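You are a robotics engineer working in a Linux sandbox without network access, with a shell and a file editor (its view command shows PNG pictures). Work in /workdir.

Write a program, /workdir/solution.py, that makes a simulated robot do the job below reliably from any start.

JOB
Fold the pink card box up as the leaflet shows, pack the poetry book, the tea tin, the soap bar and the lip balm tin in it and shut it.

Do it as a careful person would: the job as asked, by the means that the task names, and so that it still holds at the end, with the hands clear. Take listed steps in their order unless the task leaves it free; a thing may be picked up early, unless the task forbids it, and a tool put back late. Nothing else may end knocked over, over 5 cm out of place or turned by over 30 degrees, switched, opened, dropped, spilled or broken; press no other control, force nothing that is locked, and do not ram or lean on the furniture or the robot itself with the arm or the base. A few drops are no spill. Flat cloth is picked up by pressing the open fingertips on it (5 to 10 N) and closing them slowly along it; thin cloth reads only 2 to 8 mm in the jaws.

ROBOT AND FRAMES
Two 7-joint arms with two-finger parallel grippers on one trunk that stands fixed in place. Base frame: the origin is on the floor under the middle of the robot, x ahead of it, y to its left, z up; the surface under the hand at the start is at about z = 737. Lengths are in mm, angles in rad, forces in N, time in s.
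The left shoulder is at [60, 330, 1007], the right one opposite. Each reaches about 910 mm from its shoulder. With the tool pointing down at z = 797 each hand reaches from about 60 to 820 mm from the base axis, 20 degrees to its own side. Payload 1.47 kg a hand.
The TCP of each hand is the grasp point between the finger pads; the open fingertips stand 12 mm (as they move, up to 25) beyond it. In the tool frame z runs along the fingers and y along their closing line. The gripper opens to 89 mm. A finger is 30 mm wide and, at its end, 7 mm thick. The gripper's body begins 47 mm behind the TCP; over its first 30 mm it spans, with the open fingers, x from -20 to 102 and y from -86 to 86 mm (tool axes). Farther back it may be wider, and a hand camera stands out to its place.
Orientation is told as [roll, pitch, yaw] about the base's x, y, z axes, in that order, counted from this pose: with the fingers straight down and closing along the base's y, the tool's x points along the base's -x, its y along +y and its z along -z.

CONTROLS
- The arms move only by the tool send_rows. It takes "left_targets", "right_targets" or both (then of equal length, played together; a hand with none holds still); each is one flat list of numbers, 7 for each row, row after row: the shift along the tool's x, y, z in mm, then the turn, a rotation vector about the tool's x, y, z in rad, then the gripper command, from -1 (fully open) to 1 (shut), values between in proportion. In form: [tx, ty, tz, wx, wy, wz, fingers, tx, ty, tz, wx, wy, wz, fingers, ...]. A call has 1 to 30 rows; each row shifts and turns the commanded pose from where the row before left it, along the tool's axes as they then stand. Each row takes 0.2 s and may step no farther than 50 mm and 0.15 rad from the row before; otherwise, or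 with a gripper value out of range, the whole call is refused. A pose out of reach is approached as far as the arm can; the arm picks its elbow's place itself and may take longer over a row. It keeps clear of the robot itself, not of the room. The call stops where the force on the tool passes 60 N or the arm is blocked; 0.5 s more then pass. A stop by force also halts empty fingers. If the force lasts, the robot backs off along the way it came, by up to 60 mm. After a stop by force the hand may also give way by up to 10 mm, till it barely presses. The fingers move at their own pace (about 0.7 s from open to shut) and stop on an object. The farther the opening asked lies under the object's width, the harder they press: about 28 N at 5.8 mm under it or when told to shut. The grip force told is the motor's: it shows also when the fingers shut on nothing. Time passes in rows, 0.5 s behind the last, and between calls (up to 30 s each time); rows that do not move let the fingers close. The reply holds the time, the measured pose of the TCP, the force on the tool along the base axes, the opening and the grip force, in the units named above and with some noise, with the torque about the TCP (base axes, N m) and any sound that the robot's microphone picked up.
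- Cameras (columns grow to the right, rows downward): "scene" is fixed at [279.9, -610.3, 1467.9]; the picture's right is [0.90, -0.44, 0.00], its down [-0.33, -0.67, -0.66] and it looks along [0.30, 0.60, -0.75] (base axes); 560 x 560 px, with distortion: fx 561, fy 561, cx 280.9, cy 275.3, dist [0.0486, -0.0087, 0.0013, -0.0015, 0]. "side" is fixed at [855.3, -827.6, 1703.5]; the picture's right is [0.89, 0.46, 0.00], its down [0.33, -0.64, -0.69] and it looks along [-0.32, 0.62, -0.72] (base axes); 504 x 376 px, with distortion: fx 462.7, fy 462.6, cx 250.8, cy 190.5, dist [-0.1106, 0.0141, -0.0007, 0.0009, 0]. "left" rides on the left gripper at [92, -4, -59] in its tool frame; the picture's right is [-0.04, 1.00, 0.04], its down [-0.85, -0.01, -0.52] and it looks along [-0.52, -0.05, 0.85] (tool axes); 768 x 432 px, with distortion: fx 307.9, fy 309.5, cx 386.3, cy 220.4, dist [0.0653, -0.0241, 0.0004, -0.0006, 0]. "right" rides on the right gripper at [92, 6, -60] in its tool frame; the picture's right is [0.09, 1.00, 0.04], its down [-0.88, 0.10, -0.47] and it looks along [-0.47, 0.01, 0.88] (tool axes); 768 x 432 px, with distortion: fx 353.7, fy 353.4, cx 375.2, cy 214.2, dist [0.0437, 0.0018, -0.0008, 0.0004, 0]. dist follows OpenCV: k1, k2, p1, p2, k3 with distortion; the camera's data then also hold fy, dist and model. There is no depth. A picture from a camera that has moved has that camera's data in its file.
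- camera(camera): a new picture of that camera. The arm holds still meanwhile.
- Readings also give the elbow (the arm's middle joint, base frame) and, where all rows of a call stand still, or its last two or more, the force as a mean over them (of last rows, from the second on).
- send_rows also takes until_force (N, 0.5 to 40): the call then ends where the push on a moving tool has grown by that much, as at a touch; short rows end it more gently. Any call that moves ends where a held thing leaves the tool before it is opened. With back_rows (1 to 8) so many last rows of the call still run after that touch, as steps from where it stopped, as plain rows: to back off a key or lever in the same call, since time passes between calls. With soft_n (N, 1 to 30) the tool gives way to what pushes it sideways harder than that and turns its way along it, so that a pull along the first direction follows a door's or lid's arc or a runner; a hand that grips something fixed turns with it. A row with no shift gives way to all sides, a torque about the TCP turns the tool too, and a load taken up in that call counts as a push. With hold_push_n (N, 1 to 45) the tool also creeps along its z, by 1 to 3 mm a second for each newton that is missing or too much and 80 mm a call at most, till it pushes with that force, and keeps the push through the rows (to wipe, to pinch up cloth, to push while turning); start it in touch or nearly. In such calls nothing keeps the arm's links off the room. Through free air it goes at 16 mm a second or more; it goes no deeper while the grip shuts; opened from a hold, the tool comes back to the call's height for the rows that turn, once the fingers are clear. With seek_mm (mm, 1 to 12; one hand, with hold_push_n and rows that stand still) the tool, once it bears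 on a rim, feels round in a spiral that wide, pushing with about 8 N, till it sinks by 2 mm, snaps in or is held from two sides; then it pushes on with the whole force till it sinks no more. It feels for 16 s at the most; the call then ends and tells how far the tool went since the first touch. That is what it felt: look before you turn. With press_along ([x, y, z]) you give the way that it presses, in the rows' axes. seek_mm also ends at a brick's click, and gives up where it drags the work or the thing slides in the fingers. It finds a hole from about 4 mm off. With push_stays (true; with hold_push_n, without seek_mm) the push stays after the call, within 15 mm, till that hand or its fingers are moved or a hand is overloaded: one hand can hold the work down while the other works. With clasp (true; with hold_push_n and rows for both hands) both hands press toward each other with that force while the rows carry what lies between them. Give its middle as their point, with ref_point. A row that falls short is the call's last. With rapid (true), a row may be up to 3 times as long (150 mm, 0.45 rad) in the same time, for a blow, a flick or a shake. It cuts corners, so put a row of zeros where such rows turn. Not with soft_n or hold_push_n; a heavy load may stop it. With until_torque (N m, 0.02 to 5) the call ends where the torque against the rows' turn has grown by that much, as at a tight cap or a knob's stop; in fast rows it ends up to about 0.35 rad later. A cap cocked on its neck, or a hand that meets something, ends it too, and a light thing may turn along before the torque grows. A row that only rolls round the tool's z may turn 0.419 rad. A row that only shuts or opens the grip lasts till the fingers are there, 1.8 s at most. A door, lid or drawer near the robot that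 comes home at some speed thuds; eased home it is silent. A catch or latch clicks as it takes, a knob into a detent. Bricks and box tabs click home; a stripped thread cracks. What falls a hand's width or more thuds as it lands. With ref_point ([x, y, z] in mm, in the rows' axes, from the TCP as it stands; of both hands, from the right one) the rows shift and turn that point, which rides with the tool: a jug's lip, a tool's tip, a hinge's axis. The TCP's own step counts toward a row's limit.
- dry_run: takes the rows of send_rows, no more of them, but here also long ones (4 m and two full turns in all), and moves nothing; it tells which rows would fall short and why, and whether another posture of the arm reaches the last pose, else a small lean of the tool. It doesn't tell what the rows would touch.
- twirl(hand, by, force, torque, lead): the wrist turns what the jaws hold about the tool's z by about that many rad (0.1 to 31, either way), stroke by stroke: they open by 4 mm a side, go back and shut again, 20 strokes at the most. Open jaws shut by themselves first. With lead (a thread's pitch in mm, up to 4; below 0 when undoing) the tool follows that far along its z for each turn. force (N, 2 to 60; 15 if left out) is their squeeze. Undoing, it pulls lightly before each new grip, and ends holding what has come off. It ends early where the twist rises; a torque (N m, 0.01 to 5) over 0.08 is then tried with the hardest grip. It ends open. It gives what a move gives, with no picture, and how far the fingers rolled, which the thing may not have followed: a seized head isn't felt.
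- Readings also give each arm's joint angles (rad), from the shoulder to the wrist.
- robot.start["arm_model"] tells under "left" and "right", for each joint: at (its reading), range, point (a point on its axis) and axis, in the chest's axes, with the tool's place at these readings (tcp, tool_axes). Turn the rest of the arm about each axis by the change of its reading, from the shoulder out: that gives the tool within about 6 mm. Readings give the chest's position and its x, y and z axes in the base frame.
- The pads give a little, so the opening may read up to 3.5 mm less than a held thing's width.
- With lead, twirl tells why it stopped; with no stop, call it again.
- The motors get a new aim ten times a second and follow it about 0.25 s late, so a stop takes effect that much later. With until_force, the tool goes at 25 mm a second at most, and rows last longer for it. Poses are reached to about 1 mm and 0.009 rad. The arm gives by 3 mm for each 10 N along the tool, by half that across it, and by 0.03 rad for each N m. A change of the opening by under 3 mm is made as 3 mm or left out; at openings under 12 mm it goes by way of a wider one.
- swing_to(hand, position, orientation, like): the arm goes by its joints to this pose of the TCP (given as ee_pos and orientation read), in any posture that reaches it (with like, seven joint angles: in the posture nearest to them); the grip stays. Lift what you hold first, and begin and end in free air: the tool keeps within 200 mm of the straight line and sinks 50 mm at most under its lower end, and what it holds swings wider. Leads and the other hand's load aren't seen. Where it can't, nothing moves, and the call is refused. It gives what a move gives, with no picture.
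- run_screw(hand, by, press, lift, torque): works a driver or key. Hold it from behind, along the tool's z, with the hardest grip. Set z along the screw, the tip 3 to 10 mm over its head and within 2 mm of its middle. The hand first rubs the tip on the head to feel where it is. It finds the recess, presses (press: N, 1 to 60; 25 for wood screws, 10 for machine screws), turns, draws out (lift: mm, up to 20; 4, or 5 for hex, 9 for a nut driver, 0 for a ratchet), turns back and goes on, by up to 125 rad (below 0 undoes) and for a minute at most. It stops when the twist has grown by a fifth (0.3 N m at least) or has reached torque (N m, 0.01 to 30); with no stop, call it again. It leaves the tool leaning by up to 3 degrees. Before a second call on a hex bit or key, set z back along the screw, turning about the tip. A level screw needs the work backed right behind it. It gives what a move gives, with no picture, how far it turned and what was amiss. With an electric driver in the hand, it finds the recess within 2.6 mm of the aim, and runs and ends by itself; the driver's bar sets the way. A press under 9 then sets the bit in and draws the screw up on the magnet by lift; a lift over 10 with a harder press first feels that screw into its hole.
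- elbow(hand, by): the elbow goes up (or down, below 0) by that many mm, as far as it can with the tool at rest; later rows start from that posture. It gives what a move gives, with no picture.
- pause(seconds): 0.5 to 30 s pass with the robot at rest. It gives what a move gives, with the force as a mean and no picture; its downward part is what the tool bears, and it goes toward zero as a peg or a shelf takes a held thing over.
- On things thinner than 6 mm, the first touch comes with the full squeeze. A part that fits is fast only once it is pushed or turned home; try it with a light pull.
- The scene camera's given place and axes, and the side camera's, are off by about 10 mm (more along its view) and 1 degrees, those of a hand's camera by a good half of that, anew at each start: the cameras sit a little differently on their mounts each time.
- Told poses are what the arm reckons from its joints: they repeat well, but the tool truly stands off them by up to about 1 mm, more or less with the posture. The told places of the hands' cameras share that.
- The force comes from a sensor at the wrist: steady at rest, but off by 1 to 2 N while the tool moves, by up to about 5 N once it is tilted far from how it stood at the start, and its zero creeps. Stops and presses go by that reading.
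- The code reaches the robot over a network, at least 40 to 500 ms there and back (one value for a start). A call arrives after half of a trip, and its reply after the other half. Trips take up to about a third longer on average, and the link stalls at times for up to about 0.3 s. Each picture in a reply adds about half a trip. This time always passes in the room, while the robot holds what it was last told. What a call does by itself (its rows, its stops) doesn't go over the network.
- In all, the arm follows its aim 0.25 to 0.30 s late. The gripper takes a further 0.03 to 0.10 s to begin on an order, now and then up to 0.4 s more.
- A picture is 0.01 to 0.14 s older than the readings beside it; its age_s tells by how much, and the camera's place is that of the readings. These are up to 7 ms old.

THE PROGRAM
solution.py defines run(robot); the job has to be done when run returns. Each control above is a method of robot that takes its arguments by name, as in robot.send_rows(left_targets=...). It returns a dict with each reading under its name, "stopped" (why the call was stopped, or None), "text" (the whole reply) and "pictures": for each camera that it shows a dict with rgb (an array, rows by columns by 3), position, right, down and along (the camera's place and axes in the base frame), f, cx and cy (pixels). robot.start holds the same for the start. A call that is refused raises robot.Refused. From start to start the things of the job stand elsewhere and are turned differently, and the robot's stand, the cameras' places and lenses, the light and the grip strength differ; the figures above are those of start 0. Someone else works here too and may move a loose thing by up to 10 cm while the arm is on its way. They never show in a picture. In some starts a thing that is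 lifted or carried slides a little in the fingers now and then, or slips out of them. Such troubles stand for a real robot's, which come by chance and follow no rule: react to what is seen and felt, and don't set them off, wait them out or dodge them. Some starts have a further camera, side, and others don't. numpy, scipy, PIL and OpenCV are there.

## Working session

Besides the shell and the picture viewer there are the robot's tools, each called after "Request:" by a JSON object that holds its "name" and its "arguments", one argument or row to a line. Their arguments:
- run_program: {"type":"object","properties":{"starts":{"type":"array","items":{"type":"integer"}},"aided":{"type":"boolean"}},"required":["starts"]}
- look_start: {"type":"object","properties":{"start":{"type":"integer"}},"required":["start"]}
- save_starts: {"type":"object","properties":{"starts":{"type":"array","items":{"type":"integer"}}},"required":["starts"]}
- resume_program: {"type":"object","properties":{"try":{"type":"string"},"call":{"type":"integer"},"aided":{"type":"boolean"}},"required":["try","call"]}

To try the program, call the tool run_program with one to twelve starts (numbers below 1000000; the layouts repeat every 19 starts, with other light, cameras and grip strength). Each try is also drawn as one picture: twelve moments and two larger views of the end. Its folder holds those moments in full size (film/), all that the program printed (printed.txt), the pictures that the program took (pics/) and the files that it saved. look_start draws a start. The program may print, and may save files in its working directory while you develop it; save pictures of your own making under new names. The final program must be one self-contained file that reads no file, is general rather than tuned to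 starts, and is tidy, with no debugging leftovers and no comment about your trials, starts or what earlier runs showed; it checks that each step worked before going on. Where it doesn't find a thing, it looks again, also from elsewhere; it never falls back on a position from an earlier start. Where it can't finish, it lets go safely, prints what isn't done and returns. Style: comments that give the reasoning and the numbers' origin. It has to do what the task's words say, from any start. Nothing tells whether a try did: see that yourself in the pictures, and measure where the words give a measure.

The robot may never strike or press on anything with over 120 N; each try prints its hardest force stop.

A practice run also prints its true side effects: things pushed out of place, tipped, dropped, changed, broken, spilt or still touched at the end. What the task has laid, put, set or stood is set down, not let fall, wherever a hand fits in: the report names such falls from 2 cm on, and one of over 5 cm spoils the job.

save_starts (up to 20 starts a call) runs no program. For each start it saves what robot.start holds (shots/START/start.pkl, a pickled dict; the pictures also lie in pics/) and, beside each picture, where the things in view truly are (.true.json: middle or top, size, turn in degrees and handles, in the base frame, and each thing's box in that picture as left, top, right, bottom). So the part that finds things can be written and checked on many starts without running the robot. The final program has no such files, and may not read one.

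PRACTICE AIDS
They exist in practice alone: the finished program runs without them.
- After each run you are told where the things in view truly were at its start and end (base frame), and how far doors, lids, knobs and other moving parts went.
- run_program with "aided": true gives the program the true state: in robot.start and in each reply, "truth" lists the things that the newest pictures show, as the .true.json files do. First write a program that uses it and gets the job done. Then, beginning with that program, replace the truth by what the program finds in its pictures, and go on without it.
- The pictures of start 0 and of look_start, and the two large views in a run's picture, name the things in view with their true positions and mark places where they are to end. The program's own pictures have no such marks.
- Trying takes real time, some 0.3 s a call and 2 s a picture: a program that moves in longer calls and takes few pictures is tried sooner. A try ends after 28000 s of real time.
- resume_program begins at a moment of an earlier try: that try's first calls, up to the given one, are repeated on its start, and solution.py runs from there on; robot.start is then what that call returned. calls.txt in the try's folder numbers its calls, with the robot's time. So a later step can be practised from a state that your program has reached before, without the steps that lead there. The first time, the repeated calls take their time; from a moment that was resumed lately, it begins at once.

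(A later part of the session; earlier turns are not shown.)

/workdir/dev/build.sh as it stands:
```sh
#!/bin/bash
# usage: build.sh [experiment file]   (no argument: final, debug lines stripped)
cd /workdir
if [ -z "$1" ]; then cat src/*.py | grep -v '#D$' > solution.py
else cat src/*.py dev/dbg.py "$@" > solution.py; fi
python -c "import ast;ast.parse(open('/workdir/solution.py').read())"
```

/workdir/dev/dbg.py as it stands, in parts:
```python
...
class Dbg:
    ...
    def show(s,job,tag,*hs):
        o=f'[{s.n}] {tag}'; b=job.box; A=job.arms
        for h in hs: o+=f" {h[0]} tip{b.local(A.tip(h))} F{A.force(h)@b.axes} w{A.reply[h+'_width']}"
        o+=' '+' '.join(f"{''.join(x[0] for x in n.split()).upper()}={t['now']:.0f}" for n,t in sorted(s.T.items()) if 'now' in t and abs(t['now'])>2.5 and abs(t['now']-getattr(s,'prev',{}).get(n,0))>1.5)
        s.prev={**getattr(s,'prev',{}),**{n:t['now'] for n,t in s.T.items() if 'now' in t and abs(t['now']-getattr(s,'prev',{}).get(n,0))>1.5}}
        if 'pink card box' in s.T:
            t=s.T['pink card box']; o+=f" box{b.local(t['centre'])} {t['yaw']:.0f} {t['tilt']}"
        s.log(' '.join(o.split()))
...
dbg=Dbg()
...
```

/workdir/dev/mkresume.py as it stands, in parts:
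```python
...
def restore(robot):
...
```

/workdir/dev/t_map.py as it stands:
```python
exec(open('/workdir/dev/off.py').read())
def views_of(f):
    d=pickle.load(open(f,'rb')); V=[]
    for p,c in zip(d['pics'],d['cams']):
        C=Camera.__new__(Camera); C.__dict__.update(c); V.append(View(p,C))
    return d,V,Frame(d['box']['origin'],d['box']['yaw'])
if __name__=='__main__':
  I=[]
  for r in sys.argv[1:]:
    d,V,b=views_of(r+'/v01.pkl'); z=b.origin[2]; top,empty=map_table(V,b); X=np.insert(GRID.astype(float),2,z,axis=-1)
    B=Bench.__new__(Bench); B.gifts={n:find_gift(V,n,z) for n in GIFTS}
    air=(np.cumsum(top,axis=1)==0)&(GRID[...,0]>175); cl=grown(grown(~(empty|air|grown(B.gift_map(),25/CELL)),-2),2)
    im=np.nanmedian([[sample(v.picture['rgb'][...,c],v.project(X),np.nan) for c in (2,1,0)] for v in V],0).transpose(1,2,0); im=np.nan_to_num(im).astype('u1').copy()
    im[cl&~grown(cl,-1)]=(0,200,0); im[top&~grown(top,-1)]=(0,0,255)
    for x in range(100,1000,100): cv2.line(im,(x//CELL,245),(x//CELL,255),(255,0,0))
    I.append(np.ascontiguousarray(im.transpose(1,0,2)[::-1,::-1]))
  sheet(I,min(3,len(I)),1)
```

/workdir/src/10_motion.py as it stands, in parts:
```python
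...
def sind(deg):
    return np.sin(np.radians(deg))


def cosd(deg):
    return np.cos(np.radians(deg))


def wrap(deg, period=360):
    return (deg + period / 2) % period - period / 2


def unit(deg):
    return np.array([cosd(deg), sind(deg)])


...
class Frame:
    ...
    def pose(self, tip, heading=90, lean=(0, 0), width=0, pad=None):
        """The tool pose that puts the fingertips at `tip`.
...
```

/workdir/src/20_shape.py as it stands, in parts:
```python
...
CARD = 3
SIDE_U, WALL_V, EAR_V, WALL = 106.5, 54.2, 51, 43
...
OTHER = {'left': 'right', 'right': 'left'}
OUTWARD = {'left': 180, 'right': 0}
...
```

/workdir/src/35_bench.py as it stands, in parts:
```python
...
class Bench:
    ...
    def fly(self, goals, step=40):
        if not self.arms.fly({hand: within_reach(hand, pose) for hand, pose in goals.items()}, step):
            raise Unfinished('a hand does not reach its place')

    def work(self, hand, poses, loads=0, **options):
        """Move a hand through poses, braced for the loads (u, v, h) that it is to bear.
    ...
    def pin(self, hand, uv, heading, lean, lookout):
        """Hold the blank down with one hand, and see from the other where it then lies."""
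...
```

Request:
{"name": "run_program", "arguments": {
  "starts": [1045,1046,1047,1048,1049,1050],
  "aided": true
}}

```text
start 1045: the program ran to its end; ended at 676 s after 297 calls; force stops 0; side effects: none; picture: runs/044_start1045/film.png
truly, at the start (base frame, mm): pink card box middle [551.0, -74.0, 739.0], turned -82.0 degrees; poetry book middle [671.0, 244.0, 745.0], turned -51.0 degrees; pink card box inside top [553.0, -73.0, 740.0], turned -82.0 degrees; tea tin middle [458.0, -300.0, 747.0], turned -13.0 degrees; soap bar middle [406.0, 211.0, 746.0], turned 9.0 degrees; lip balm tin middle [625.0, -289.0, 746.0], turned 123.0 degrees; pink card box right front ear middle [493.0, -212.0, 739.0], turned to -0.0 degrees (shut 90.0, open 0.0); pink card box right side middle [570.0, -200.0, 739.0], turned to 0.0 degrees (shut 90.0, open 0.0); pink card box inner wall middle [427.0, -92.0, 739.0], turned to -0.0 degrees (shut 90.0, open 0.0); pink card box wall top middle [451.0, -89.0, 739.0], turned to -0.0 degrees (shut 90.0, open 0.0); pink card box front wall middle [476.0, -85.0, 739.0], turned to -0.0 degrees (shut 90.0, open 0.0); small bulb middle [564.0, -475.0, 763.0], turned -106.0 degrees; pink card box left front ear middle [455.0, 41.0, 739.0], turned to -0.0 degrees (shut 90.0, open 0.0); pink card box right back ear middle [644.0, -189.0, 739.0], turned to 0.0 degrees (shut 90.0, open 0.0); pink card box left side middle [532.0, 53.0, 739.0], turned to 0.0 degrees (shut 90.0, open 0.0); battery middle [608.0, -488.0, 756.0], turned -106.0 degrees
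truly, at the end (base frame, mm): pink card box middle [416.0, -67.0, 778.0], turned -109.0 degrees; poetry book middle [671.0, 244.0, 745.0], turned -51.0 degrees; pink card box inside top [418.0, -68.0, 778.0], turned -109.0 degrees; tea tin middle [404.0, -450.0, 747.0], turned -13.0 degrees; soap bar middle [406.0, 211.0, 746.0], turned 9.0 degrees; lip balm tin middle [625.0, -289.0, 746.0], turned 123.0 degrees; pink card box wall top middle [411.0, -66.0, 844.0], turned to 93.9 degrees (shut 90.0, open 0.0); pink card box left lid wing middle [574.0, -16.0, 754.0], turned to 94.3 degrees (shut 90.0, open 0.0); pink card box lid flap middle [590.0, -129.0, 755.0], turned to 66.7 degrees (shut 90.0, open 0.0); pink card box left front ear middle [423.0, 14.0, 830.0], turned to 89.5 degrees (shut 90.0, open 0.0); pink card box inner wall middle [399.0, -61.0, 827.0], turned to 85.1 degrees (shut 90.0, open 0.0); pink card box left side middle [466.0, 28.0, 793.0], turned to 90.1 degrees (shut 90.0, open 0.0); pink card box front wall middle [395.0, -60.0, 832.0], turned to 89.3 degrees (shut 90.0, open 0.0); pink card box right lid wing middle [506.0, -207.0, 754.0], turned to 91.0 degrees (shut 90.0, open 0.0); pink card box left back ear middle [492.0, -7.0, 755.0], turned to 86.6 degrees (shut 90.0, open 0.0); pink card box lid middle [538.0, -110.0, 739.0], turned to -0.0 degrees (shut 90.0, open 0.0)
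truly, parts that move: pink card box right front ear turns from 90 (shut) to 0 (open) degrees: -0 at the start, -46.9 to 153.5 on the way, 89.5 at the end; pink card box right side turns from 90 (shut) to 0 (open) degrees: 0 at the start, 0 to 151.2 on the way, 89.8 at the end; pink card box inner wall turns from 90 (shut) to 0 (open) degrees: -0 at the start, -0.4 to 108.6 on the way, 85.1 at the end; pink card box wall top turns from 90 (shut) to 0 (open) degrees: -0 at the start, -0 to 98.5 on the way, 93.9 at the end; pink card box front wall turns from 90 (shut) to 0 (open) degrees: -0 at the start, -2.8 to 90.6 on the way, 89.3 at the end; pink card box left front ear turns from 90 (shut) to 0 (open) degrees: -0 at the start, -48.4 to 97.7 on the way, 89.5 at the end; pink card box right back ear turns from 90 (shut) to 0 (open) degrees: 0 at the start, -46.9 to 152.3 on the way, 86.2 at the end; pink card box left side turns from 90 (shut) to 0 (open) degrees: 0 at the start, 0 to 151.6 on the way, 90.1 at the end
Gave up, as the flap does not stay folded. Not done: fold the flap, set the box on its floor, pack the soap bar, pack the tea tin, pack the poetry book, pack the lip balm tin, shut the lid

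start 1046: the program ran to its end; ended at 938 s after 445 calls; force stops 0; side effects: none; picture: runs/044_start1046/film.png
truly, at the start (base frame, mm): pink card box middle [471.0, -55.0, 742.0], turned 109.0 degrees; poetry book middle [381.0, 177.0, 748.0], turned -137.0 degrees; pink card box inside top [470.0, -55.0, 743.0], turned 109.0 degrees; tea tin middle [553.0, -366.0, 750.0], turned -37.0 degrees; soap bar middle [293.0, 94.0, 749.0], turned 171.0 degrees; lip balm tin middle [442.0, -281.0, 749.0], turned -56.0 degrees; pink card box right side middle [430.0, 67.0, 742.0], turned to 0.0 degrees (shut 90.0, open 0.0); pink card box right front ear middle [504.0, 92.0, 742.0], turned to -0.0 degrees (shut 90.0, open 0.0); pink card box right back ear middle [359.0, 42.0, 742.0], turned to 0.0 degrees (shut 90.0, open 0.0); pink card box front wall middle [543.0, -30.0, 742.0], turned to -0.0 degrees (shut 90.0, open 0.0); small bulb middle [417.0, -539.0, 765.0], turned -144.0 degrees; pink card box wall top middle [567.0, -22.0, 742.0], turned to -0.0 degrees (shut 90.0, open 0.0); pink card box inner wall middle [590.0, -14.0, 742.0], turned to -0.0 degrees (shut 90.0, open 0.0); pink card box right lid wing middle [293.0, 8.0, 742.0], turned to 0.0 degrees (shut 90.0, open 0.0); pink card box left back ear middle [442.0, -200.0, 742.0], turned to 0.0 degrees (shut 90.0, open 0.0); pink card box back wall middle [400.0, -79.0, 742.0], turned to -0.0 degrees (shut 90.0, open 0.0)
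truly, at the end (base frame, mm): pink card box middle [381.0, -51.0, 742.0], turned -95.0 degrees; poetry book middle [385.0, -72.0, 751.0], turned -94.0 degrees; pink card box inside top [382.0, -52.0, 743.0], turned -95.0 degrees; tea tin middle [385.0, -27.0, 753.0], turned 85.0 degrees; soap bar middle [389.0, 15.0, 752.0], turned 85.0 degrees; lip balm tin middle [377.0, -118.0, 752.0], turned 36.0 degrees; pink card box right lid wing middle [377.0, -153.0, 771.0], turned to 92.0 degrees (shut 90.0, open 0.0); pink card box left lid wing middle [393.0, 49.0, 771.0], turned to 91.8 degrees (shut 90.0, open 0.0); pink card box right side middle [372.0, -157.0, 763.0], turned to 90.4 degrees (shut 90.0, open 0.0); pink card box left side middle [389.0, 55.0, 763.0], turned to 90.7 degrees (shut 90.0, open 0.0); pink card box right back ear middle [425.0, -137.0, 763.0], turned to 89.3 degrees (shut 90.0, open 0.0); pink card box left back ear middle [438.0, 26.0, 763.0], turned to 89.4 degrees (shut 90.0, open 0.0); pink card box right front ear middle [323.0, -126.0, 763.0], turned to 89.5 degrees (shut 90.0, open 0.0); pink card box left front ear middle [336.0, 32.0, 763.0], turned to 89.6 degrees (shut 90.0, open 0.0); pink card box lid middle [388.0, -52.0, 787.0], turned to 90.9 degrees (shut 90.0, open 0.0); pink card box back wall middle [436.0, -56.0, 763.0], turned to 86.8 degrees (shut 90.0, open 0.0)
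truly, parts that move: pink card box right side turns from 90 (shut) to 0 (open) degrees: 0 at the start, 0 to 151.5 on the way, 90.4 at the end; pink card box right front ear turns from 90 (shut) to 0 (open) degrees: -0 at the start, -48.2 to 152.9 on the way, 89.5 at the end; pink card box right back ear turns from 90 (shut) to 0 (open) degrees: 0 at the start, -48.1 to 153.7 on the way, 89.3 at the end; pink card box front wall turns from 90 (shut) to 0 (open) degrees: -0 at the start, -0 to 90.6 on the way, 89.3 at the end; pink card box wall top turns from 90 (shut) to 0 (open) degrees: -0 at the start, -0 to 98.7 on the way, 93.4 at the end; pink card box inner wall turns from 90 (shut) to 0 (open) degrees: -0 at the start, -0 to 109.4 on the way, 85.7 at the end; pink card box right lid wing turns from 90 (shut) to 0 (open) degrees: 0 at the start, 0 to 156.4 on the way, 92 at the end; pink card box left back ear turns from 90 (shut) to 0 (open) degrees: 0 at the start, -59.5 to 152.8 on the way, 89.4 at the end
The box is folded, packed and shut.

start 1047: the program ran to its end; ended at 924 s after 404 calls; force stops 0; side effects: none; picture: runs/044_start1047/film.png
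truly, at the start (base frame, mm): pink card box middle [437.0, 129.0, 751.0], turned -78.0 degrees; poetry book middle [642.0, 313.0, 758.0], turned -55.0 degrees; pink card box inside top [439.0, 129.0, 753.0], turned -78.0 degrees; tea tin middle [487.0, 374.0, 759.0], turned -73.0 degrees; soap bar middle [357.0, -180.0, 759.0], turned -139.0 degrees; lip balm tin middle [524.0, -132.0, 758.0], turned -84.0 degrees; pink card box right side middle [464.0, 4.0, 751.0], turned to 0.0 degrees (shut 90.0, open 0.0); pink card box right front ear middle [387.0, -12.0, 751.0], turned to -0.0 degrees (shut 90.0, open 0.0); pink card box right back ear middle [537.0, 19.0, 751.0], turned to 0.0 degrees (shut 90.0, open 0.0); pink card box left side middle [411.0, 255.0, 751.0], turned to 0.0 degrees (shut 90.0, open 0.0); pink card box left front ear middle [335.0, 238.0, 751.0], turned to -0.0 degrees (shut 90.0, open 0.0); pink card box left back ear middle [484.0, 270.0, 751.0], turned to 0.0 degrees (shut 90.0, open 0.0); pink card box front wall middle [363.0, 113.0, 751.0], turned to -0.0 degrees (shut 90.0, open 0.0); pink card box right lid wing middle [607.0, 45.0, 751.0], turned to 0.0 degrees (shut 90.0, open 0.0); pink card box wall top middle [339.0, 108.0, 751.0], turned to -0.0 degrees (shut 90.0, open 0.0); pink card box back wall middle [511.0, 145.0, 751.0], turned to -0.0 degrees (shut 90.0, open 0.0)
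truly, at the end (base frame, mm): pink card box middle [413.0, 65.0, 751.0], turned -81.0 degrees; poetry book middle [419.0, 48.0, 761.0], turned 99.0 degrees; pink card box inside top [415.0, 66.0, 753.0], turned -81.0 degrees; tea tin middle [416.0, 88.0, 762.0], turned -81.0 degrees; soap bar middle [409.0, 132.0, 762.0], turned 98.0 degrees; lip balm tin middle [426.0, 2.0, 761.0], turned -12.0 degrees; pink card box left lid wing middle [403.0, 166.0, 779.0], turned to 92.1 degrees (shut 90.0, open 0.0); pink card box right lid wing middle [433.0, -34.0, 779.0], turned to 91.8 degrees (shut 90.0, open 0.0); pink card box left side middle [397.0, 171.0, 773.0], turned to 90.0 degrees (shut 90.0, open 0.0); pink card box right side middle [429.0, -40.0, 773.0], turned to 89.2 degrees (shut 90.0, open 0.0); pink card box left back ear middle [451.0, 154.0, 773.0], turned to 89.3 degrees (shut 90.0, open 0.0); pink card box right back ear middle [476.0, -8.0, 773.0], turned to 89.3 degrees (shut 90.0, open 0.0); pink card box right front ear middle [375.0, -21.0, 773.0], turned to 89.5 degrees (shut 90.0, open 0.0); pink card box left front ear middle [351.0, 136.0, 773.0], turned to 89.5 degrees (shut 90.0, open 0.0); pink card box lid middle [420.0, 66.0, 795.0], turned to 92.7 degrees (shut 90.0, open 0.0); pink card box back wall middle [468.0, 74.0, 773.0], turned to 87.0 degrees (shut 90.0, open 0.0)
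truly, parts that move: pink card box right side turns from 90 (shut) to 0 (open) degrees: 0 at the start, 0 to 149.2 on the way, 89.2 at the end; pink card box right front ear turns from 90 (shut) to 0 (open) degrees: -0 at the start, -39.2 to 153.7 on the way, 89.5 at the end; pink card box right back ear turns from 90 (shut) to 0 (open) degrees: 0 at the start, -39.1 to 151.3 on the way, 89.3 at the end; pink card box left side turns from 90 (shut) to 0 (open) degrees: 0 at the start, 0 to 151.7 on the way, 90 at the end; pink card box left front ear turns from 90 (shut) to 0 (open) degrees: -0 at the start, -49.1 to 154.7 on the way, 89.5 at the end; pink card box left back ear turns from 90 (shut) to 0 (open) degrees: 0 at the start, -49.1 to 152.5 on the way, 89.3 at the end; pink card box front wall turns from 90 (shut) to 0 (open) degrees: -0 at the start, -0 to 90.6 on the way, 89.3 at the end; pink card box right lid wing turns from 90 (shut) to 0 (open) degrees: 0 at the start, 0 to 156 on the way, 91.8 at the end
The box is folded, packed and shut.

start 1048: the program ran to its end; ended at 787 s after 330 calls; force stops 0; side effects: none; picture: runs/044_start1048/film.png
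truly, at the start (base frame, mm): pink card box middle [594.0, -76.0, 743.0], turned -86.0 degrees; poetry book middle [645.0, -257.0, 750.0], turned -92.0 degrees; pink card box inside top [596.0, -76.0, 745.0], turned -86.0 degrees; tea tin middle [439.0, 213.0, 751.0], turned 22.0 degrees; soap bar middle [557.0, -270.0, 751.0], turned -61.0 degrees; lip balm tin middle [581.0, 238.0, 751.0], turned 17.0 degrees; pink card box right front ear middle [525.0, -209.0, 743.0], turned to -0.0 degrees (shut 90.0, open 0.0); pink card box inner wall middle [469.0, -85.0, 743.0], turned to -0.0 degrees (shut 90.0, open 0.0); pink card box wall top middle [494.0, -83.0, 743.0], turned to -0.0 degrees (shut 90.0, open 0.0); pink card box front wall middle [518.0, -81.0, 743.0], turned to -0.0 degrees (shut 90.0, open 0.0); pink card box right side middle [603.0, -204.0, 743.0], turned to 0.0 degrees (shut 90.0, open 0.0); pink card box left front ear middle [507.0, 46.0, 743.0], turned to -0.0 degrees (shut 90.0, open 0.0); pink card box left side middle [585.0, 52.0, 743.0], turned to 0.0 degrees (shut 90.0, open 0.0); pink card box right back ear middle [678.0, -198.0, 743.0], turned to 0.0 degrees (shut 90.0, open 0.0); pink card box back wall middle [670.0, -70.0, 743.0], turned to -0.0 degrees (shut 90.0, open 0.0); battery cover middle [497.0, -502.0, 752.0], turned -75.0 degrees
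truly, at the end (base frame, mm): pink card box middle [456.0, -79.0, 743.0], turned -106.0 degrees; poetry book middle [726.0, -251.0, 750.0], turned -65.0 degrees; pink card box inside top [457.0, -79.0, 745.0], turned -106.0 degrees; tea tin middle [439.0, 213.0, 751.0], turned 22.0 degrees; soap bar middle [524.0, -336.0, 751.0], turned -74.0 degrees; lip balm tin middle [581.0, 238.0, 751.0], turned 17.0 degrees; pink card box left back ear middle [558.0, 11.0, 765.0], turned to -19.7 degrees (shut 90.0, open 0.0); pink card box right side middle [426.0, -181.0, 765.0], turned to 89.4 degrees (shut 90.0, open 0.0); pink card box left side middle [485.0, 24.0, 765.0], turned to 90.1 degrees (shut 90.0, open 0.0); pink card box right back ear middle [482.0, -172.0, 765.0], turned to 87.9 degrees (shut 90.0, open 0.0); pink card box left front ear middle [429.0, 12.0, 765.0], turned to 89.5 degrees (shut 90.0, open 0.0); pink card box right lid wing middle [566.0, -232.0, 743.0], turned to 0.1 degrees (shut 90.0, open 0.0); pink card box left lid wing middle [631.0, -7.0, 743.0], turned to 0.1 degrees (shut 90.0, open 0.0); pink card box wall top middle [407.0, -65.0, 786.0], turned to 92.1 degrees (shut 90.0, open 0.0); pink card box inner wall middle [410.0, -66.0, 765.0], turned to 86.9 degrees (shut 90.0, open 0.0); pink card box front wall middle [403.0, -64.0, 765.0], turned to 89.3 degrees (shut 90.0, open 0.0)
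truly, parts that move: pink card box right front ear turns from 90 (shut) to 0 (open) degrees: -0 at the start, -42.8 to 153.5 on the way, 89.5 at the end; pink card box inner wall turns from 90 (shut) to 0 (open) degrees: -0 at the start, -1.2 to 104.6 on the way, 86.9 at the end; pink card box wall top turns from 90 (shut) to 0 (open) degrees: -0 at the start, -0.9 to 98.5 on the way, 92.1 at the end; pink card box front wall turns from 90 (shut) to 0 (open) degrees: -0 at the start, -2 to 90.7 on the way, 89.3 at the end; pink card box right side turns from 90 (shut) to 0 (open) degrees: 0 at the start, 0 to 150.1 on the way, 89.4 at the end; pink card box left front ear turns from 90 (shut) to 0 (open) degrees: -0 at the start, -50.4 to 99.4 on the way, 89.5 at the end; pink card box left side turns from 90 (shut) to 0 (open) degrees: 0 at the start, 0 to 152.1 on the way, 90.1 at the end; pink card box right back ear turns from 90 (shut) to 0 (open) degrees: 0 at the start, -42.7 to 152.6 on the way, 87.9 at the end
Gave up, as the box does not stay where it is. Not done: fold the back wall up, fold the left wing, fold the right wing, fold the flap, set the box on its floor, pack the soap bar, pack the tea tin, pack the poetry book, pack the lip balm tin, shut the lid

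start 1049: the program ran to its end; ended at 868 s after 408 calls; force stops 0; side effects: none; picture: runs/044_start1049/film.png
truly, at the start (base frame, mm): pink card box middle [435.0, 70.0, 736.0], turned -113.0 degrees; poetry book middle [458.0, -167.0, 743.0], turned -122.0 degrees; pink card box inside top [436.0, 69.0, 738.0], turned -113.0 degrees; tea tin middle [408.0, 299.0, 744.0], turned 49.0 degrees; soap bar middle [575.0, -262.0, 744.0], turned 122.0 degrees; lip balm tin middle [287.0, 251.0, 744.0], turned 115.0 degrees; pink card box right lid wing middle [527.0, -96.0, 736.0], turned to 0.0 degrees (shut 90.0, open 0.0); lamp stem middle [568.0, -367.0, 794.0], turned -86.0 degrees; pink card box lid flap middle [631.0, -12.0, 736.0], turned to 0.0 degrees (shut 90.0, open 0.0); pink card box right back ear middle [455.0, -77.0, 736.0], turned to 0.0 degrees (shut 90.0, open 0.0); pink card box lid middle [570.0, 13.0, 736.0], turned to -0.0 degrees (shut 90.0, open 0.0); battery middle [524.0, -371.0, 752.0], turned -86.0 degrees; pink card box left front ear middle [412.0, 218.0, 736.0], turned to -0.0 degrees (shut 90.0, open 0.0); pink card box left side middle [484.0, 188.0, 736.0], turned to 0.0 degrees (shut 90.0, open 0.0); battery middle [486.0, -373.0, 752.0], turned -86.0 degrees; parts board middle [505.0, -372.0, 744.0], turned -86.0 degrees
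truly, at the end (base frame, mm): pink card box middle [399.0, 54.0, 736.0], turned -86.0 degrees; poetry book middle [406.0, 30.0, 746.0], turned -86.0 degrees; pink card box inside top [400.0, 55.0, 738.0], turned -86.0 degrees; tea tin middle [404.0, 77.0, 747.0], turned -87.0 degrees; soap bar middle [400.0, 119.0, 747.0], turned -87.0 degrees; lip balm tin middle [408.0, -16.0, 747.0], turned 48.0 degrees; pink card box right lid wing middle [410.0, -47.0, 764.0], turned to 90.2 degrees (shut 90.0, open 0.0); pink card box left lid wing middle [397.0, 156.0, 764.0], turned to 91.9 degrees (shut 90.0, open 0.0); pink card box right side middle [406.0, -52.0, 758.0], turned to 90.3 degrees (shut 90.0, open 0.0); pink card box left side middle [392.0, 161.0, 758.0], turned to 90.2 degrees (shut 90.0, open 0.0); pink card box right back ear middle [455.0, -24.0, 757.0], turned to 89.4 degrees (shut 90.0, open 0.0); pink card box left back ear middle [444.0, 140.0, 757.0], turned to 89.4 degrees (shut 90.0, open 0.0); pink card box right front ear middle [353.0, -28.0, 758.0], turned to 89.5 degrees (shut 90.0, open 0.0); pink card box left front ear middle [343.0, 130.0, 758.0], turned to 89.5 degrees (shut 90.0, open 0.0); pink card box lid middle [406.0, 55.0, 779.0], turned to 92.9 degrees (shut 90.0, open 0.0); pink card box back wall middle [454.0, 58.0, 758.0], turned to 87.0 degrees (shut 90.0, open 0.0)
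truly, parts that move: pink card box right lid wing turns from 90 (shut) to 0 (open) degrees: 0 at the start, 0 to 153.4 on the way, 90.2 at the end; pink card box lid flap turns from 90 (shut) to 0 (open) degrees: 0 at the start, 0 to 117.3 on the way, 86.5 at the end; pink card box right back ear turns from 90 (shut) to 0 (open) degrees: 0 at the start, -44.7 to 152.5 on the way, 89.4 at the end; pink card box lid turns from 90 (shut) to 0 (open) degrees: -0 at the start, -0 to 92.9 on the way, 92.9 at the end; pink card box left front ear turns from 90 (shut) to 0 (open) degrees: -0 at the start, -51.6 to 154.4 on the way, 89.5 at the end; pink card box left side turns from 90 (shut) to 0 (open) degrees: 0 at the start, 0 to 152.5 on the way, 90.2 at the end; pink card box inner wall turns from 90 (shut) to 0 (open) degrees: -0 at the start, -0 to 108.6 on the way, 84.8 at the end; pink card box wall top turns from 90 (shut) to 0 (open) degrees: -0 at the start, -0 to 98.8 on the way, 94.2 at the end
The box is folded, packed and shut.

start 1050: the program ran to its end; ended at 834 s after 391 calls; force stops 0; side effects: none; picture: runs/044_start1050/film.png
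truly, at the start (base frame, mm): pink card box middle [409.0, 73.0, 742.0], turned -75.0 degrees; poetry book middle [432.0, -162.0, 748.0], turned 66.0 degrees; pink card box inside top [411.0, 73.0, 743.0], turned -75.0 degrees; tea tin middle [550.0, 352.0, 749.0], turned -125.0 degrees; soap bar middle [542.0, -181.0, 749.0], turned -103.0 degrees; lip balm tin middle [395.0, 289.0, 749.0], turned 175.0 degrees; pink card box right side middle [442.0, -51.0, 742.0], turned to 0.0 degrees (shut 90.0, open 0.0); pink card box left back ear middle [449.0, 215.0, 742.0], turned to 0.0 degrees (shut 90.0, open 0.0); pink card box right front ear middle [366.0, -71.0, 742.0], turned to -0.0 degrees (shut 90.0, open 0.0); pink card box left lid wing middle [523.0, 224.0, 742.0], turned to 0.0 degrees (shut 90.0, open 0.0); pink card box right back ear middle [514.0, -32.0, 742.0], turned to 0.0 degrees (shut 90.0, open 0.0); pink card box left side middle [377.0, 197.0, 742.0], turned to 0.0 degrees (shut 90.0, open 0.0); small bulb middle [484.0, -325.0, 765.0], turned -135.0 degrees; pink card box right lid wing middle [583.0, -3.0, 742.0], turned to 0.0 degrees (shut 90.0, open 0.0); pink card box left front ear middle [301.0, 177.0, 742.0], turned to -0.0 degrees (shut 90.0, open 0.0); pink card box back wall middle [482.0, 92.0, 742.0], turned to -0.0 degrees (shut 90.0, open 0.0)
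truly, at the end (base frame, mm): pink card box middle [408.0, 57.0, 742.0], turned -84.0 degrees; poetry book middle [415.0, 33.0, 751.0], turned 94.0 degrees; pink card box inside top [410.0, 57.0, 743.0], turned -84.0 degrees; tea tin middle [417.0, 84.0, 752.0], turned 96.0 degrees; soap bar middle [405.0, 123.0, 752.0], turned 97.0 degrees; lip balm tin middle [418.0, -6.0, 752.0], turned 97.0 degrees; pink card box right lid wing middle [424.0, -43.0, 772.0], turned to 92.4 degrees (shut 90.0, open 0.0); pink card box left lid wing middle [402.0, 159.0, 772.0], turned to 90.1 degrees (shut 90.0, open 0.0); pink card box right side middle [420.0, -48.0, 763.0], turned to 90.5 degrees (shut 90.0, open 0.0); pink card box left side middle [397.0, 163.0, 763.0], turned to 90.1 degrees (shut 90.0, open 0.0); pink card box right back ear middle [468.0, -19.0, 763.0], turned to 89.4 degrees (shut 90.0, open 0.0); pink card box left back ear middle [450.0, 144.0, 763.0], turned to 89.3 degrees (shut 90.0, open 0.0); pink card box left front ear middle [349.0, 131.0, 763.0], turned to 89.5 degrees (shut 90.0, open 0.0); pink card box lid middle [416.0, 58.0, 787.0], turned to 90.5 degrees (shut 90.0, open 0.0); pink card box back wall middle [463.0, 63.0, 763.0], turned to 86.8 degrees (shut 90.0, open 0.0); pink card box wall top middle [358.0, 52.0, 785.0], turned to 90.7 degrees (shut 90.0, open 0.0)
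truly, parts that move: pink card box right side turns from 90 (shut) to 0 (open) degrees: 0 at the start, 0 to 152.7 on the way, 90.5 at the end; pink card box left back ear turns from 90 (shut) to 0 (open) degrees: 0 at the start, -59.2 to 153.7 on the way, 89.3 at the end; pink card box right front ear turns from 90 (shut) to 0 (open) degrees: -0 at the start, -52.4 to 154 on the way, 89.6 at the end; pink card box left lid wing turns from 90 (shut) to 0 (open) degrees: 0 at the start, 0 to 153.2 on the way, 90.1 at the end; pink card box right back ear turns from 90 (shut) to 0 (open) degrees: 0 at the start, -52.4 to 153.3 on the way, 89.4 at the end; pink card box left side turns from 90 (shut) to 0 (open) degrees: 0 at the start, 0 to 154.5 on the way, 90.1 at the end; pink card box right lid wing turns from 90 (shut) to 0 (open) degrees: 0 at the start, 0 to 157 on the way, 92.4 at the end; pink card box left front ear turns from 90 (shut) to 0 (open) degrees: -0 at the start, -59.3 to 153.4 on the way, 89.5 at the end
The box is folded, packed and shut.
```

```bash
cd /workdir && python dev/sum.py 044
```

```text
# 044_start1045 Gave up, as the flap does not stay folded. Not done: fold the flap, set the box on its floor, pack the soap bar, pack the tea tin, pack the poetry book, pack the lip balm tin, shut the lid
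== [74] 162s fold the left ears in
   WRONG ['left back ear']
== [147] 333s fold the front wall up
   [151] TEXT stopped in row 3 (right hand): the held thing left the tool
== [189] 420s fold the back wall up
   TWISTED right [-2.382, 0.478, 2.712, 2.473, -0.215, 1.117, 2.363]
   TWISTED now right [0.094, -0.536, 0.003, 2.232, -0.002, 1.443, 0.089]
== [257] 578s fold the flap
   WRONG ['flap']
   WRONG ['flap']
   WRONG ['flap']
   STATE BW=46 FW=89 IW=85 LBE=87 LFE=90 LLW=94 LS=90 L=-0 LF=67 RBE=86 RFE=90 RLW=91 RS=90 WT=94
   elbows 3.0
# 044_start1046 The box is folded, packed and shut.
   pick soap bar left 351 0 [293.5  95.4]
   pick soap bar left 355 0 [347.2 105. ]
== [132] 250s fold the left side up
   WRONG ['left back ear']
== [409] 855s shut the lid
   STATE BW=87 FW=89 IW=86 LBE=89 LFE=90 LLW=92 LS=91 L=91 LF=88 RBE=89 RFE=90 RLW=92 RS=90 WT=93
   elbows 4.0
# 044_start1047 The box is folded, packed and shut.
== [273] 651s pack the tea tin
   fly miss {'right': 4.5}
== [324] 755s pack the lip balm tin
   TWISTED left [2.114, -0.278, -1.461, 2.283, -0.347, 0.918, -0.545]
   TWISTED now left [0.091, -0.534, 0.003, 2.229, 0.0, 1.449, 0.094]
   pick lip balm tin right 385 0 [ 531.4 -148.3]
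   pick lip balm tin right 384 0 [606.8 -91.2]
== [368] 839s shut the lid
   STATE BW=87 FW=89 IW=88 LBE=89 LFE=90 LLW=92 LS=90 L=93 LF=87 RBE=89 RFE=90 RLW=92 RS=89 WT=91
   elbows 5.0
# 044_start1048 Gave up, as the box does not stay where it is. Not done: fold the back wall up, fold the left wing, fold the right wing, fold the flap, set the box on its floor, pack the soap bar, pack the tea tin, pack the poetry book, pack the lip balm tin, shut the lid
== [114] 282s fold the right ears in
   pick soap bar right 286 0 [ 549.  -291.5]
   pick poetry book right 24 0 [ 683.  -252.6]
== [173] 417s fold the front wall up
   [179] TEXT stopped in row 3 (right hand): the held thing left the tool
== [189] 458s roll the inner wall in
   [201] ROCKED l tip[-59.7 -52.8 8.6] F[-0.4 -2.6 4.1] w13.6 IW=104 WT=70 box[-0.5 -3.9 0.9] -106 0
   [202] ROCKED l tip[-59.9 -53.3 8.3] F[ 0. -1.6 0.9] w9.7 WT=76 box[-0.5 -3.9 0.9] -106 0
== [215] 519s fold the back wall up
   [222] POOR v20 0.57 err[-0.9 0.1] -0.1 left back ear=87/-20 wall top=101/92
   [232] POOR v22 0.67 err[-0.9 0. ] 0.1 left back ear=87/-20 wall top=101/92
   [242] POOR v24 0.56 err[-0.9 -0.5] 0.0 left back ear=87/-20 wall top=101/92
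   TROUBLE the box does not stay where it is
   WRONG ['tray']
   [261] POOR v27 0.59 err[-0.9 1.3] -0.1 left back ear=87/-20 wall top=101/92
   [271] POOR v29 0.66 err[-0.9 -0.1] -0.1 left back ear=87/-20 wall top=102/92
   [283] POOR v31 0.67 err[-0.7 1.1] 0.1 left back ear=87/-20 wall top=102/92
   TROUBLE the box does not stay where it is
   WRONG ['tray']
   [300] POOR v34 0.69 err[-0.9 0.4] 0.1 left back ear=87/-20 wall top=102/92
   [310] POOR v36 0.67 err[-1.3 -0.3] -0.1 left back ear=87/-20 wall top=102/92
   [322] POOR v38 0.57 err[-0.8 1.3] 0.0 left back ear=87/-20 wall top=103/92
   TROUBLE the box does not stay where it is
   WRONG ['tray']
   STATE BW=-0 FW=89 IW=87 LBE=-20 LFE=90 LLW=0 LS=90 L=0 LF=0 RBE=88 RFE=90 RLW=0 RS=89 WT=92
   elbows 0
# 044_start1049 The box is folded, packed and shut.
   TWISTED right [-2.222, 0.201, 2.525, 1.904, -0.115, 1.405, 1.901]
   TWISTED now right [0.091, -0.532, 0.003, 2.227, 0.0, 1.449, 0.098]
   pick poetry book right 418 0 [ 457.6 -165.7]
== [372] 786s shut the lid
   STATE BW=87 FW=89 IW=85 LBE=89 LFE=90 LLW=92 LS=90 L=93 LF=86 RBE=89 RFE=90 RLW=90 RS=90 WT=94
   elbows 5.0
# 044_start1050 The box is folded, packed and shut.
== [38] 73s fold the left side up
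   WRONG ['left back ear']
   WRONG ['left back ear']
== [254] 576s pack the soap bar
   pick soap bar right 347 0 [ 541.6 -180.5]
   pick soap bar right 348 0 [ 512.8 -124.4]
== [357] 756s shut the lid
   STATE BW=87 FW=89 IW=88 LBE=89 LFE=90 LLW=90 LS=90 L=90 LF=88 RBE=89 RFE=90 RLW=92 RS=90 WT=91
   elbows 1.0
```

```bash
cd /workdir && sed -n '/fold the left ears/,/fold the right ears/p' runs/044_start1045/log.txt | cut -c1-220; echo ....; sed -n '/fold the flap/,$p' runs/044_start1045/log.txt | cut -c1-200; echo; echo 1048; sed -n '/fold the left side/,/fold the right ears/p' runs/044_start1048/log.txt | cut -c1-220; echo 1050; sed -n '/fold the left side/,/fold the right side/p' runs/044_start1050/log.txt | grep -E 'seen|over' | cut -c1-220
```

```text
== [74] 162s fold the left ears in
[80] press r tip[42.3 11. 6.5] F[-0.6 -0.4 26.1] w0.0 LS=89 box[-1.8 -0.4 2. ] -91 0
[81] seen v09 1.00 err[1. 1.] -0.0
[85] ear l tip[-69.5 -15.4 6.7] F[ 0.5 -0.5 -0.2] w0.0 LFE=97 box[-6.4 20.9 2. ] -113 0
[90] ear l tip[-81.8 25.9 7.3] F[-14.1 4.1 2.5] w0.0 FW=-3 LBE=-24 LFE=54 LS=94 box[42.1 -7.1 2. ] -88 0
[93] seen v10 1.00 err[1. 0.4] -0.1 left front ear=87/54
WRONG ['left back ear']
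pick tea tin right 346 0 [ 456.4 -301.9]
[99] gift tea tin h0 v11 [201.9 131. ] -83 [65.7 39.6] true[201.6 132.7 10. ] -83 [65.0, 39.0] 0
[102] gripped 65.7 r tip[201.8 131.8 4. ] F[ 0.4 -0.3 -0.2] w64.8 box[-2.2 -2.9 2. ] -110 0
park tea tin [ 402. -450.] -0.2262191540779952
[105] lowered 0.4 r tip[361.5 132.8 4.1] F[ 0.4 -0.3 0.1] w64.8 box[-2.2 -2.9 2. ] -110 0
[112] press r tip[42. 11.3 6.3] F[-2.7 -0.4 26.2] w0.0 LS=89 box[-2.5 -2. 2. ] -110 0
[113] seen v12 1.00 err[0.5 0.3] -0.3 left front ear=87/54
  fly miss {'left': 1.5}
[119] ear l tip[-72. 20.9 8. ] F[ 1.3 0.3 -0.1] w0.0 LBE=153 LS=86 box[0.4 0.1 2. ] -110 0
[122] seen v13 0.96 err[0.4 0.2] -0.3 left front ear=87/54
== [122] 275s fold the right ears in
....
== [257] 578s fold the flap
[260] in r tip[ 10.7 213. 3.3] F[ 1.3 10.9 5.7] w34.1 RLW=91 box[ 0.3 17.2 41. ] -109 46
   off -0.6
[261] lifted r tip[ 10.8 199.8 30.2] F[-0.5 11.3 5.4] w34.1 LF=51 box[ 0.3 17.8 41. ] -109 46
[266] over r tip[ 55.4 172.3 28.5] F[ 0. 5.1 -2.8] w32.9 LF=108 box[ 0.3 17.8 41. ] -109 46
[269] seen v24 0.82 err[-1. 2.1] -0.4 wall top=86/94 flap=19/62
WRONG ['flap']
[274] over r tip[ 55.3 172.5 28. ] F[0.4 3.9 0. ] w32.5 LF=102 box[ 0.9 14.5 41. ] -109 46
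[277] seen v25 0.83 err[-0.9 1.7] -0.3 wall top=86/94 flap=15/62
WRONG ['flap']
  fly miss {'right': 1.9}
[282] in r tip[ 9.6 210.4 3.5] F[2.3 4.6 9.3] w32.9 LF=35 box[ 0.9 14.9 41. ] -109 46
   off -3.5
[283] lifted r tip[ 8.9 190.7 22.4] F[-0.2 2. -2. ] w32.5 LF=72 box[ 0.9 18.4 41. ] -109 46
[286] in r tip[ 9. 209.8 3.2] F[ 2.6 6.7 12.3] w33.2 LF=35 box[ 0.9 18.4 41. ] -109 46
   off -4.0
[287] lifted r tip[ 9.9 189.2 20.1] F[-0.6 3.1 -2.9] w32.5 LF=81 box[ 0.5 23.4 41. ] -109 46
[292] over r tip[ 54.1 173.7 29.8] F[ 0.4 4.4 -1.4] w32.9 LF=115 box[ 0.5 23.4 41. ] -109 46
[295] seen v26 0.85 err[-1.1 0.1] -0.4 wall top=86/94 flap=26/67
WRONG ['flap']
STATE BW=46 FW=89 IW=85 LBE=87 LFE=90 LLW=94 LS=90 L=-0 LF=67 RBE=86 RFE=90 RLW=91 RS=90 WT=94

1048
== [73] 173s fold the left side up
[79] press r tip[54.9 -0.9 2.5] F[-0.5 1.6 25.8] w0.0 RBE=-20 RFE=-20 RS=88 box[ 0.6 -0.3 0.9] -93 0
[80] seen v08 0.87 err[-0.4 1.4] -0.3
[82] in l tip[-132.3 -1.5 3.1] F[-7.4 -0.1 5.7] w33.6 box[ 0.4 -1.4 0.9] -93 0
   off -0.7
[83] lifted l tip[-116.9 -1.5 36.2] F[-6.8 1.1 3.3] w33.6 LS=50 box[-0.4 -1.4 0.9] -93 0
  fly miss {'left': 2.2}
[90] over l tip[-59.7 0.6 17.5] F[-5. -0.6 6.5] w33.6 LBE=-50 LFE=-50 LS=152 box[-0.4 -1.4 0.9] -93 0
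[93] seen v09 0.83 err[1.1 0.6] -0.0
== [93] 223s fold the left ears in
  fly miss {'left': 1.7}
[101] press r tip[42.1 10.6 6.4] F[-2.1 -0.5 24.6] w0.0 LS=89 box[-0. -1.6 0.9] -93 0
[102] seen v10 1.00 err[0.5 1.5] -0.1
[106] ear l tip[-70.5 -16.4 6.8] F[-0.1 -0.6 0.1] w0.0 LFE=99 box[-3.8 20.4 0.9] -112 0
[111] ear l tip[-84.6 29.5 8.3] F[-14. 9.2 1.8] w0.0 LBE=-25 LFE=56 LS=94 box[ 37.1 -10.3 0.9] -96 0
[114] seen v11 0.95 err[0.2 1.2] -0.1 left front ear=87/55 left back ear=87/-20
== [114] 282s fold the right ears in
1050
[43] seen v05 0.90 err[-0.4 -0.4] 0.4
[51] over l tip[-59.8 0.2 17.8] F[-5.3 -0.4 5.9] w33.2 LBE=-53 LFE=-53 LS=153 box[-0.3 0.4 1.7] -84 0
[56] seen v06 0.98 err[ 0.4 -0.2] 0.1 left back ear=4/-26
[60] over l tip[-59.4 0.1 17.5] F[-3.9 -0. 5.7] w32.8 LBE=-57 LFE=-57 box[-0.3 1.2 1.7] -84 0
[63] seen v07 0.98 err[ 0.1 -0.7] 0.2 left back ear=4/-31
[67] over l tip[-59.2 -0.6 16.7] F[-3.9 0. 5.9] w32.8 LBE=-59 LFE=-59 LS=154 box[-0.1 0.7 1.7] -84 0
[70] seen v08 0.86 err[ 0.3 -0.9] 0.3 left back ear=-23/-33
```

```bash
cd /workdir && cat dev/t_view.py | head -30; python dev/t_view.py 044_start1045 24 23 10
```

```text
exec(open('/workdir/dev/t_map.py').read().split("if __name__")[0])
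I=[]
for n in sys.argv[2:]:
    d,V,b=views_of(f'{sys.argv[1]}/v{int(n):02d}.pkl')
    for v in V: I+=[overlay(v),overlay(v,b,d['bends'],True)]
sheet(I,2,.8 if len(I)<=4 else .6)Traceback (most recent call last):
  File "/workdir/dev/t_view.py", line 4, in <module>
    d,V,b=views_of(f'{sys.argv[1]}/v{int(n):02d}.pkl')
          ~~~~~~~~^^^^^^^^^^^^^^^^^^^^^^^^^^^^^^^^^^^^
  File "<string>", line 3, in views_of
FileNotFoundError: [Errno 2] No such file or directory: '044_start1045/v24.pkl'
```

View /tmp/v.png

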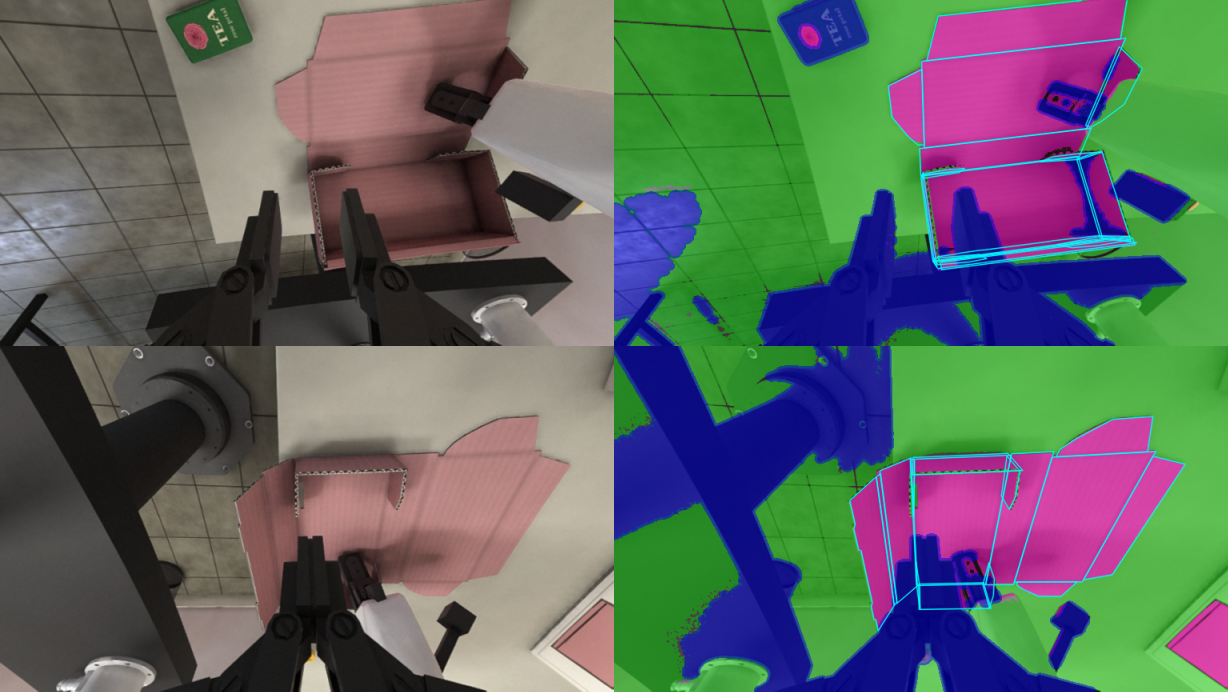

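```bash
cd /workdir && python dev/t_view.py runs/044_start1045 24 10
```

```text
(no output)
```

View /tmp/v.png

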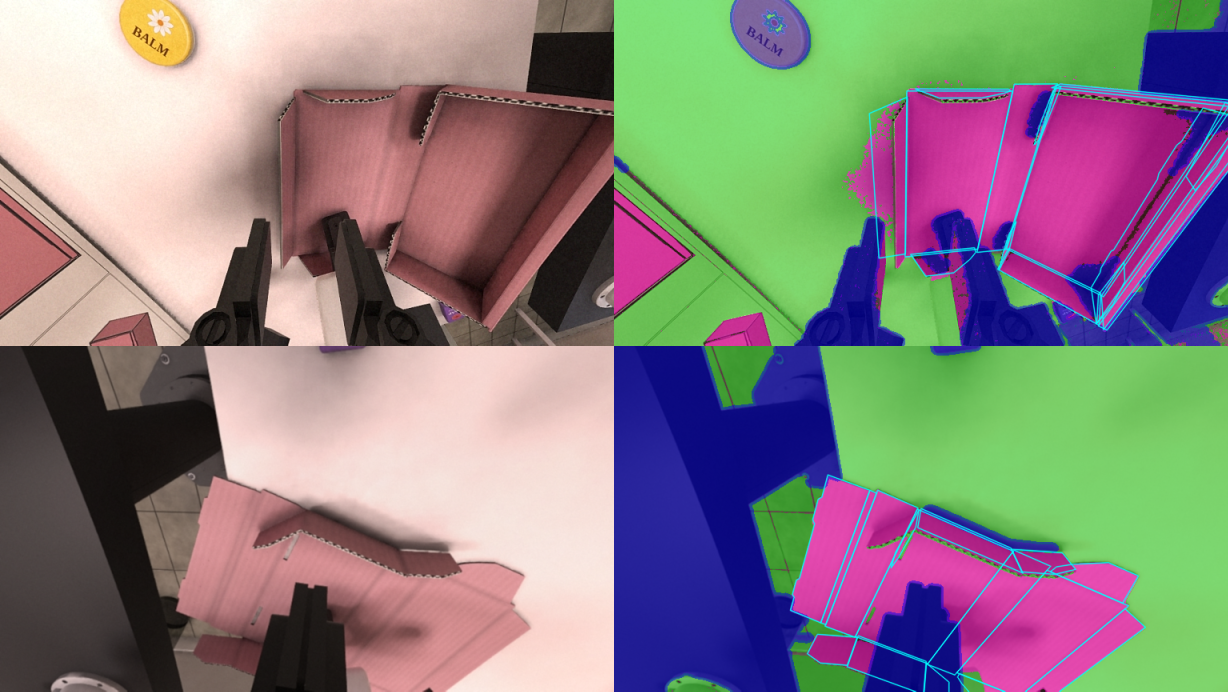

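```bash
cd /workdir && cat dev/t_map.py | head -40; cat dev/mkresume.py | cut -c1-200; ls runs/044_start1045/*.pkl | grep /m | tr '\n' ' '
```

```text
exec(open('/workdir/dev/off.py').read())
def views_of(f):
    d=pickle.load(open(f,'rb')); V=[]
    for p,c in zip(d['pics'],d['cams']):
        C=Camera.__new__(Camera); C.__dict__.update(c); V.append(View(p,C))
    return d,V,Frame(d['box']['origin'],d['box']['yaw'])
if __name__=='__main__':
  I=[]
  for r in sys.argv[1:]:
    d,V,b=views_of(r+'/v01.pkl'); z=b.origin[2]; top,empty=map_table(V,b); X=np.insert(GRID.astype(float),2,z,axis=-1)
    B=Bench.__new__(Bench); B.gifts={n:find_gift(V,n,z) for n in GIFTS}
    air=(np.cumsum(top,axis=1)==0)&(GRID[...,0]>175); cl=grown(grown(~(empty|air|grown(B.gift_map(),25/CELL)),-2),2)
    im=np.nanmedian([[sample(v.picture['rgb'][...,c],v.project(X),np.nan) for c in (2,1,0)] for v in V],0).transpose(1,2,0); im=np.nan_to_num(im).astype('u1').copy()
    im[cl&~grown(cl,-1)]=(0,200,0); im[top&~grown(top,-1)]=(0,0,255)
    for x in range(100,1000,100): cv2.line(im,(x//CELL,245),(x//CELL,255),(255,0,0))
    I.append(np.ascontiguousarray(im.transpose(1,0,2)[::-1,::-1]))
  sheet(I,min(3,len(I)),1)
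"""mkresume.py m-file [step words...] -> dev/resume.py (runs the steps from that mark on; only those containing one of the words, if given)"""
import sys,base64
b=base64.b64encode(__import__('zlib').compress(open(sys.argv[1],'rb').read())).decode()
open('/workdir/dev/resume.py','w').write(f'''
def restore(robot):
    import base64,zlib
    m=pickle.loads(zlib.decompress(base64.b64decode("{b}")))
    dbg.model=m['model']; dbg.lead=m['lead']; b=Bench(robot)
    for h,c in m['cams'].items(): b.cameras[h]=Camera.__new__(Camera); b.cameras[h].__dict__.update(c)
    b.box=Frame(m['box']['origin'],m['box']['yaw']); b.table=Frame([0,0,b.box.origin[2]],0); b.bends=m['bends']; b.taken=m['taken']
    b.gifts={{n:Gift(*g) for n,g in m['gifts'].items()}}
    b.top,b.clutter=(np.unpackbits(m[k])[:GRID[...,0].size].reshape(GRID.shape[:2])>0 for k in('top','clutter'))
    b.pins={{h:(Pose(*p),f) for h,(p,f) in m['pins'].items()}}; b.arms.aim={{h:Pose(*p) for h,p in m['aim'].items()}}
    return b,m
def run(robot):
    bench,m=restore(dbg.wrap(robot)); on=False; only={sys.argv[2:]!r}
    try:
        for what,step,*a in steps(m['lead']):
            on=on or what==m['what']
            if on and (not only or any(w in what for w in only)):
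                dbg.mark(bench,what); step(bench,*a)
    except Unfinished as e: print('Not done:',e)
    dbg.state()
''')
runs/044_start1045/m122.pkl runs/044_start1045/m147.pkl runs/044_start1045/m161.pkl runs/044_start1045/m189.pkl runs/044_start1045/m217.pkl runs/044_start1045/m239.pkl runs/044_start1045/m257.pkl runs/044_start1045/m36.pkl runs/044_start1045/m52.pkl runs/044_start1045/m74.pkl 
```

```bash
cd /workdir && python dev/mkresume.py runs/044_start1045/m74.pkl && cat > /tmp/e.py <<'EOF'
def run(robot):
    bench,m=restore(dbg.wrap(robot)); hand='left'; k=-1
    def at(end, a, h=7):
        clear = 15 * abs(cosd(a)) + 13 * abs(sind(a)) + CARD / 2
        u, v = (46 if end < 0 else 40.5) * unit(90 + a) + clear * unit(a)
        return bench.box.pose([k * (SIDE_U + u), end * (EAR_V + v), h], OUTWARD[hand], (-3 * k, 0))
    bench.pin(OTHER[hand], (-42 * k, 12), 90, (-18 * k, 15), lambda: at(-1, -58, 160))
    end=-1
    bench.fly({hand: at(end, -58, 70)}); bench.work(hand, at(end, -58, 14), step=20)
    bench.work(hand, [at(end, a) for a in np.linspace(-55, 158, 15)[:7]], step=8)
    for a in np.linspace(-55, 158, 29)[13:]:
        bench.work(hand, at(end, a), step=8); dbg.show(bench,f"{a:.0f} LS{dbg.all['left side']['now']} E{dbg.all['left front ear']['now']}",hand)
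    print(open('log.txt').read())
EOF
dev/build.sh dev/resume.py /tmp/e.py
```

```text
(no output)
```

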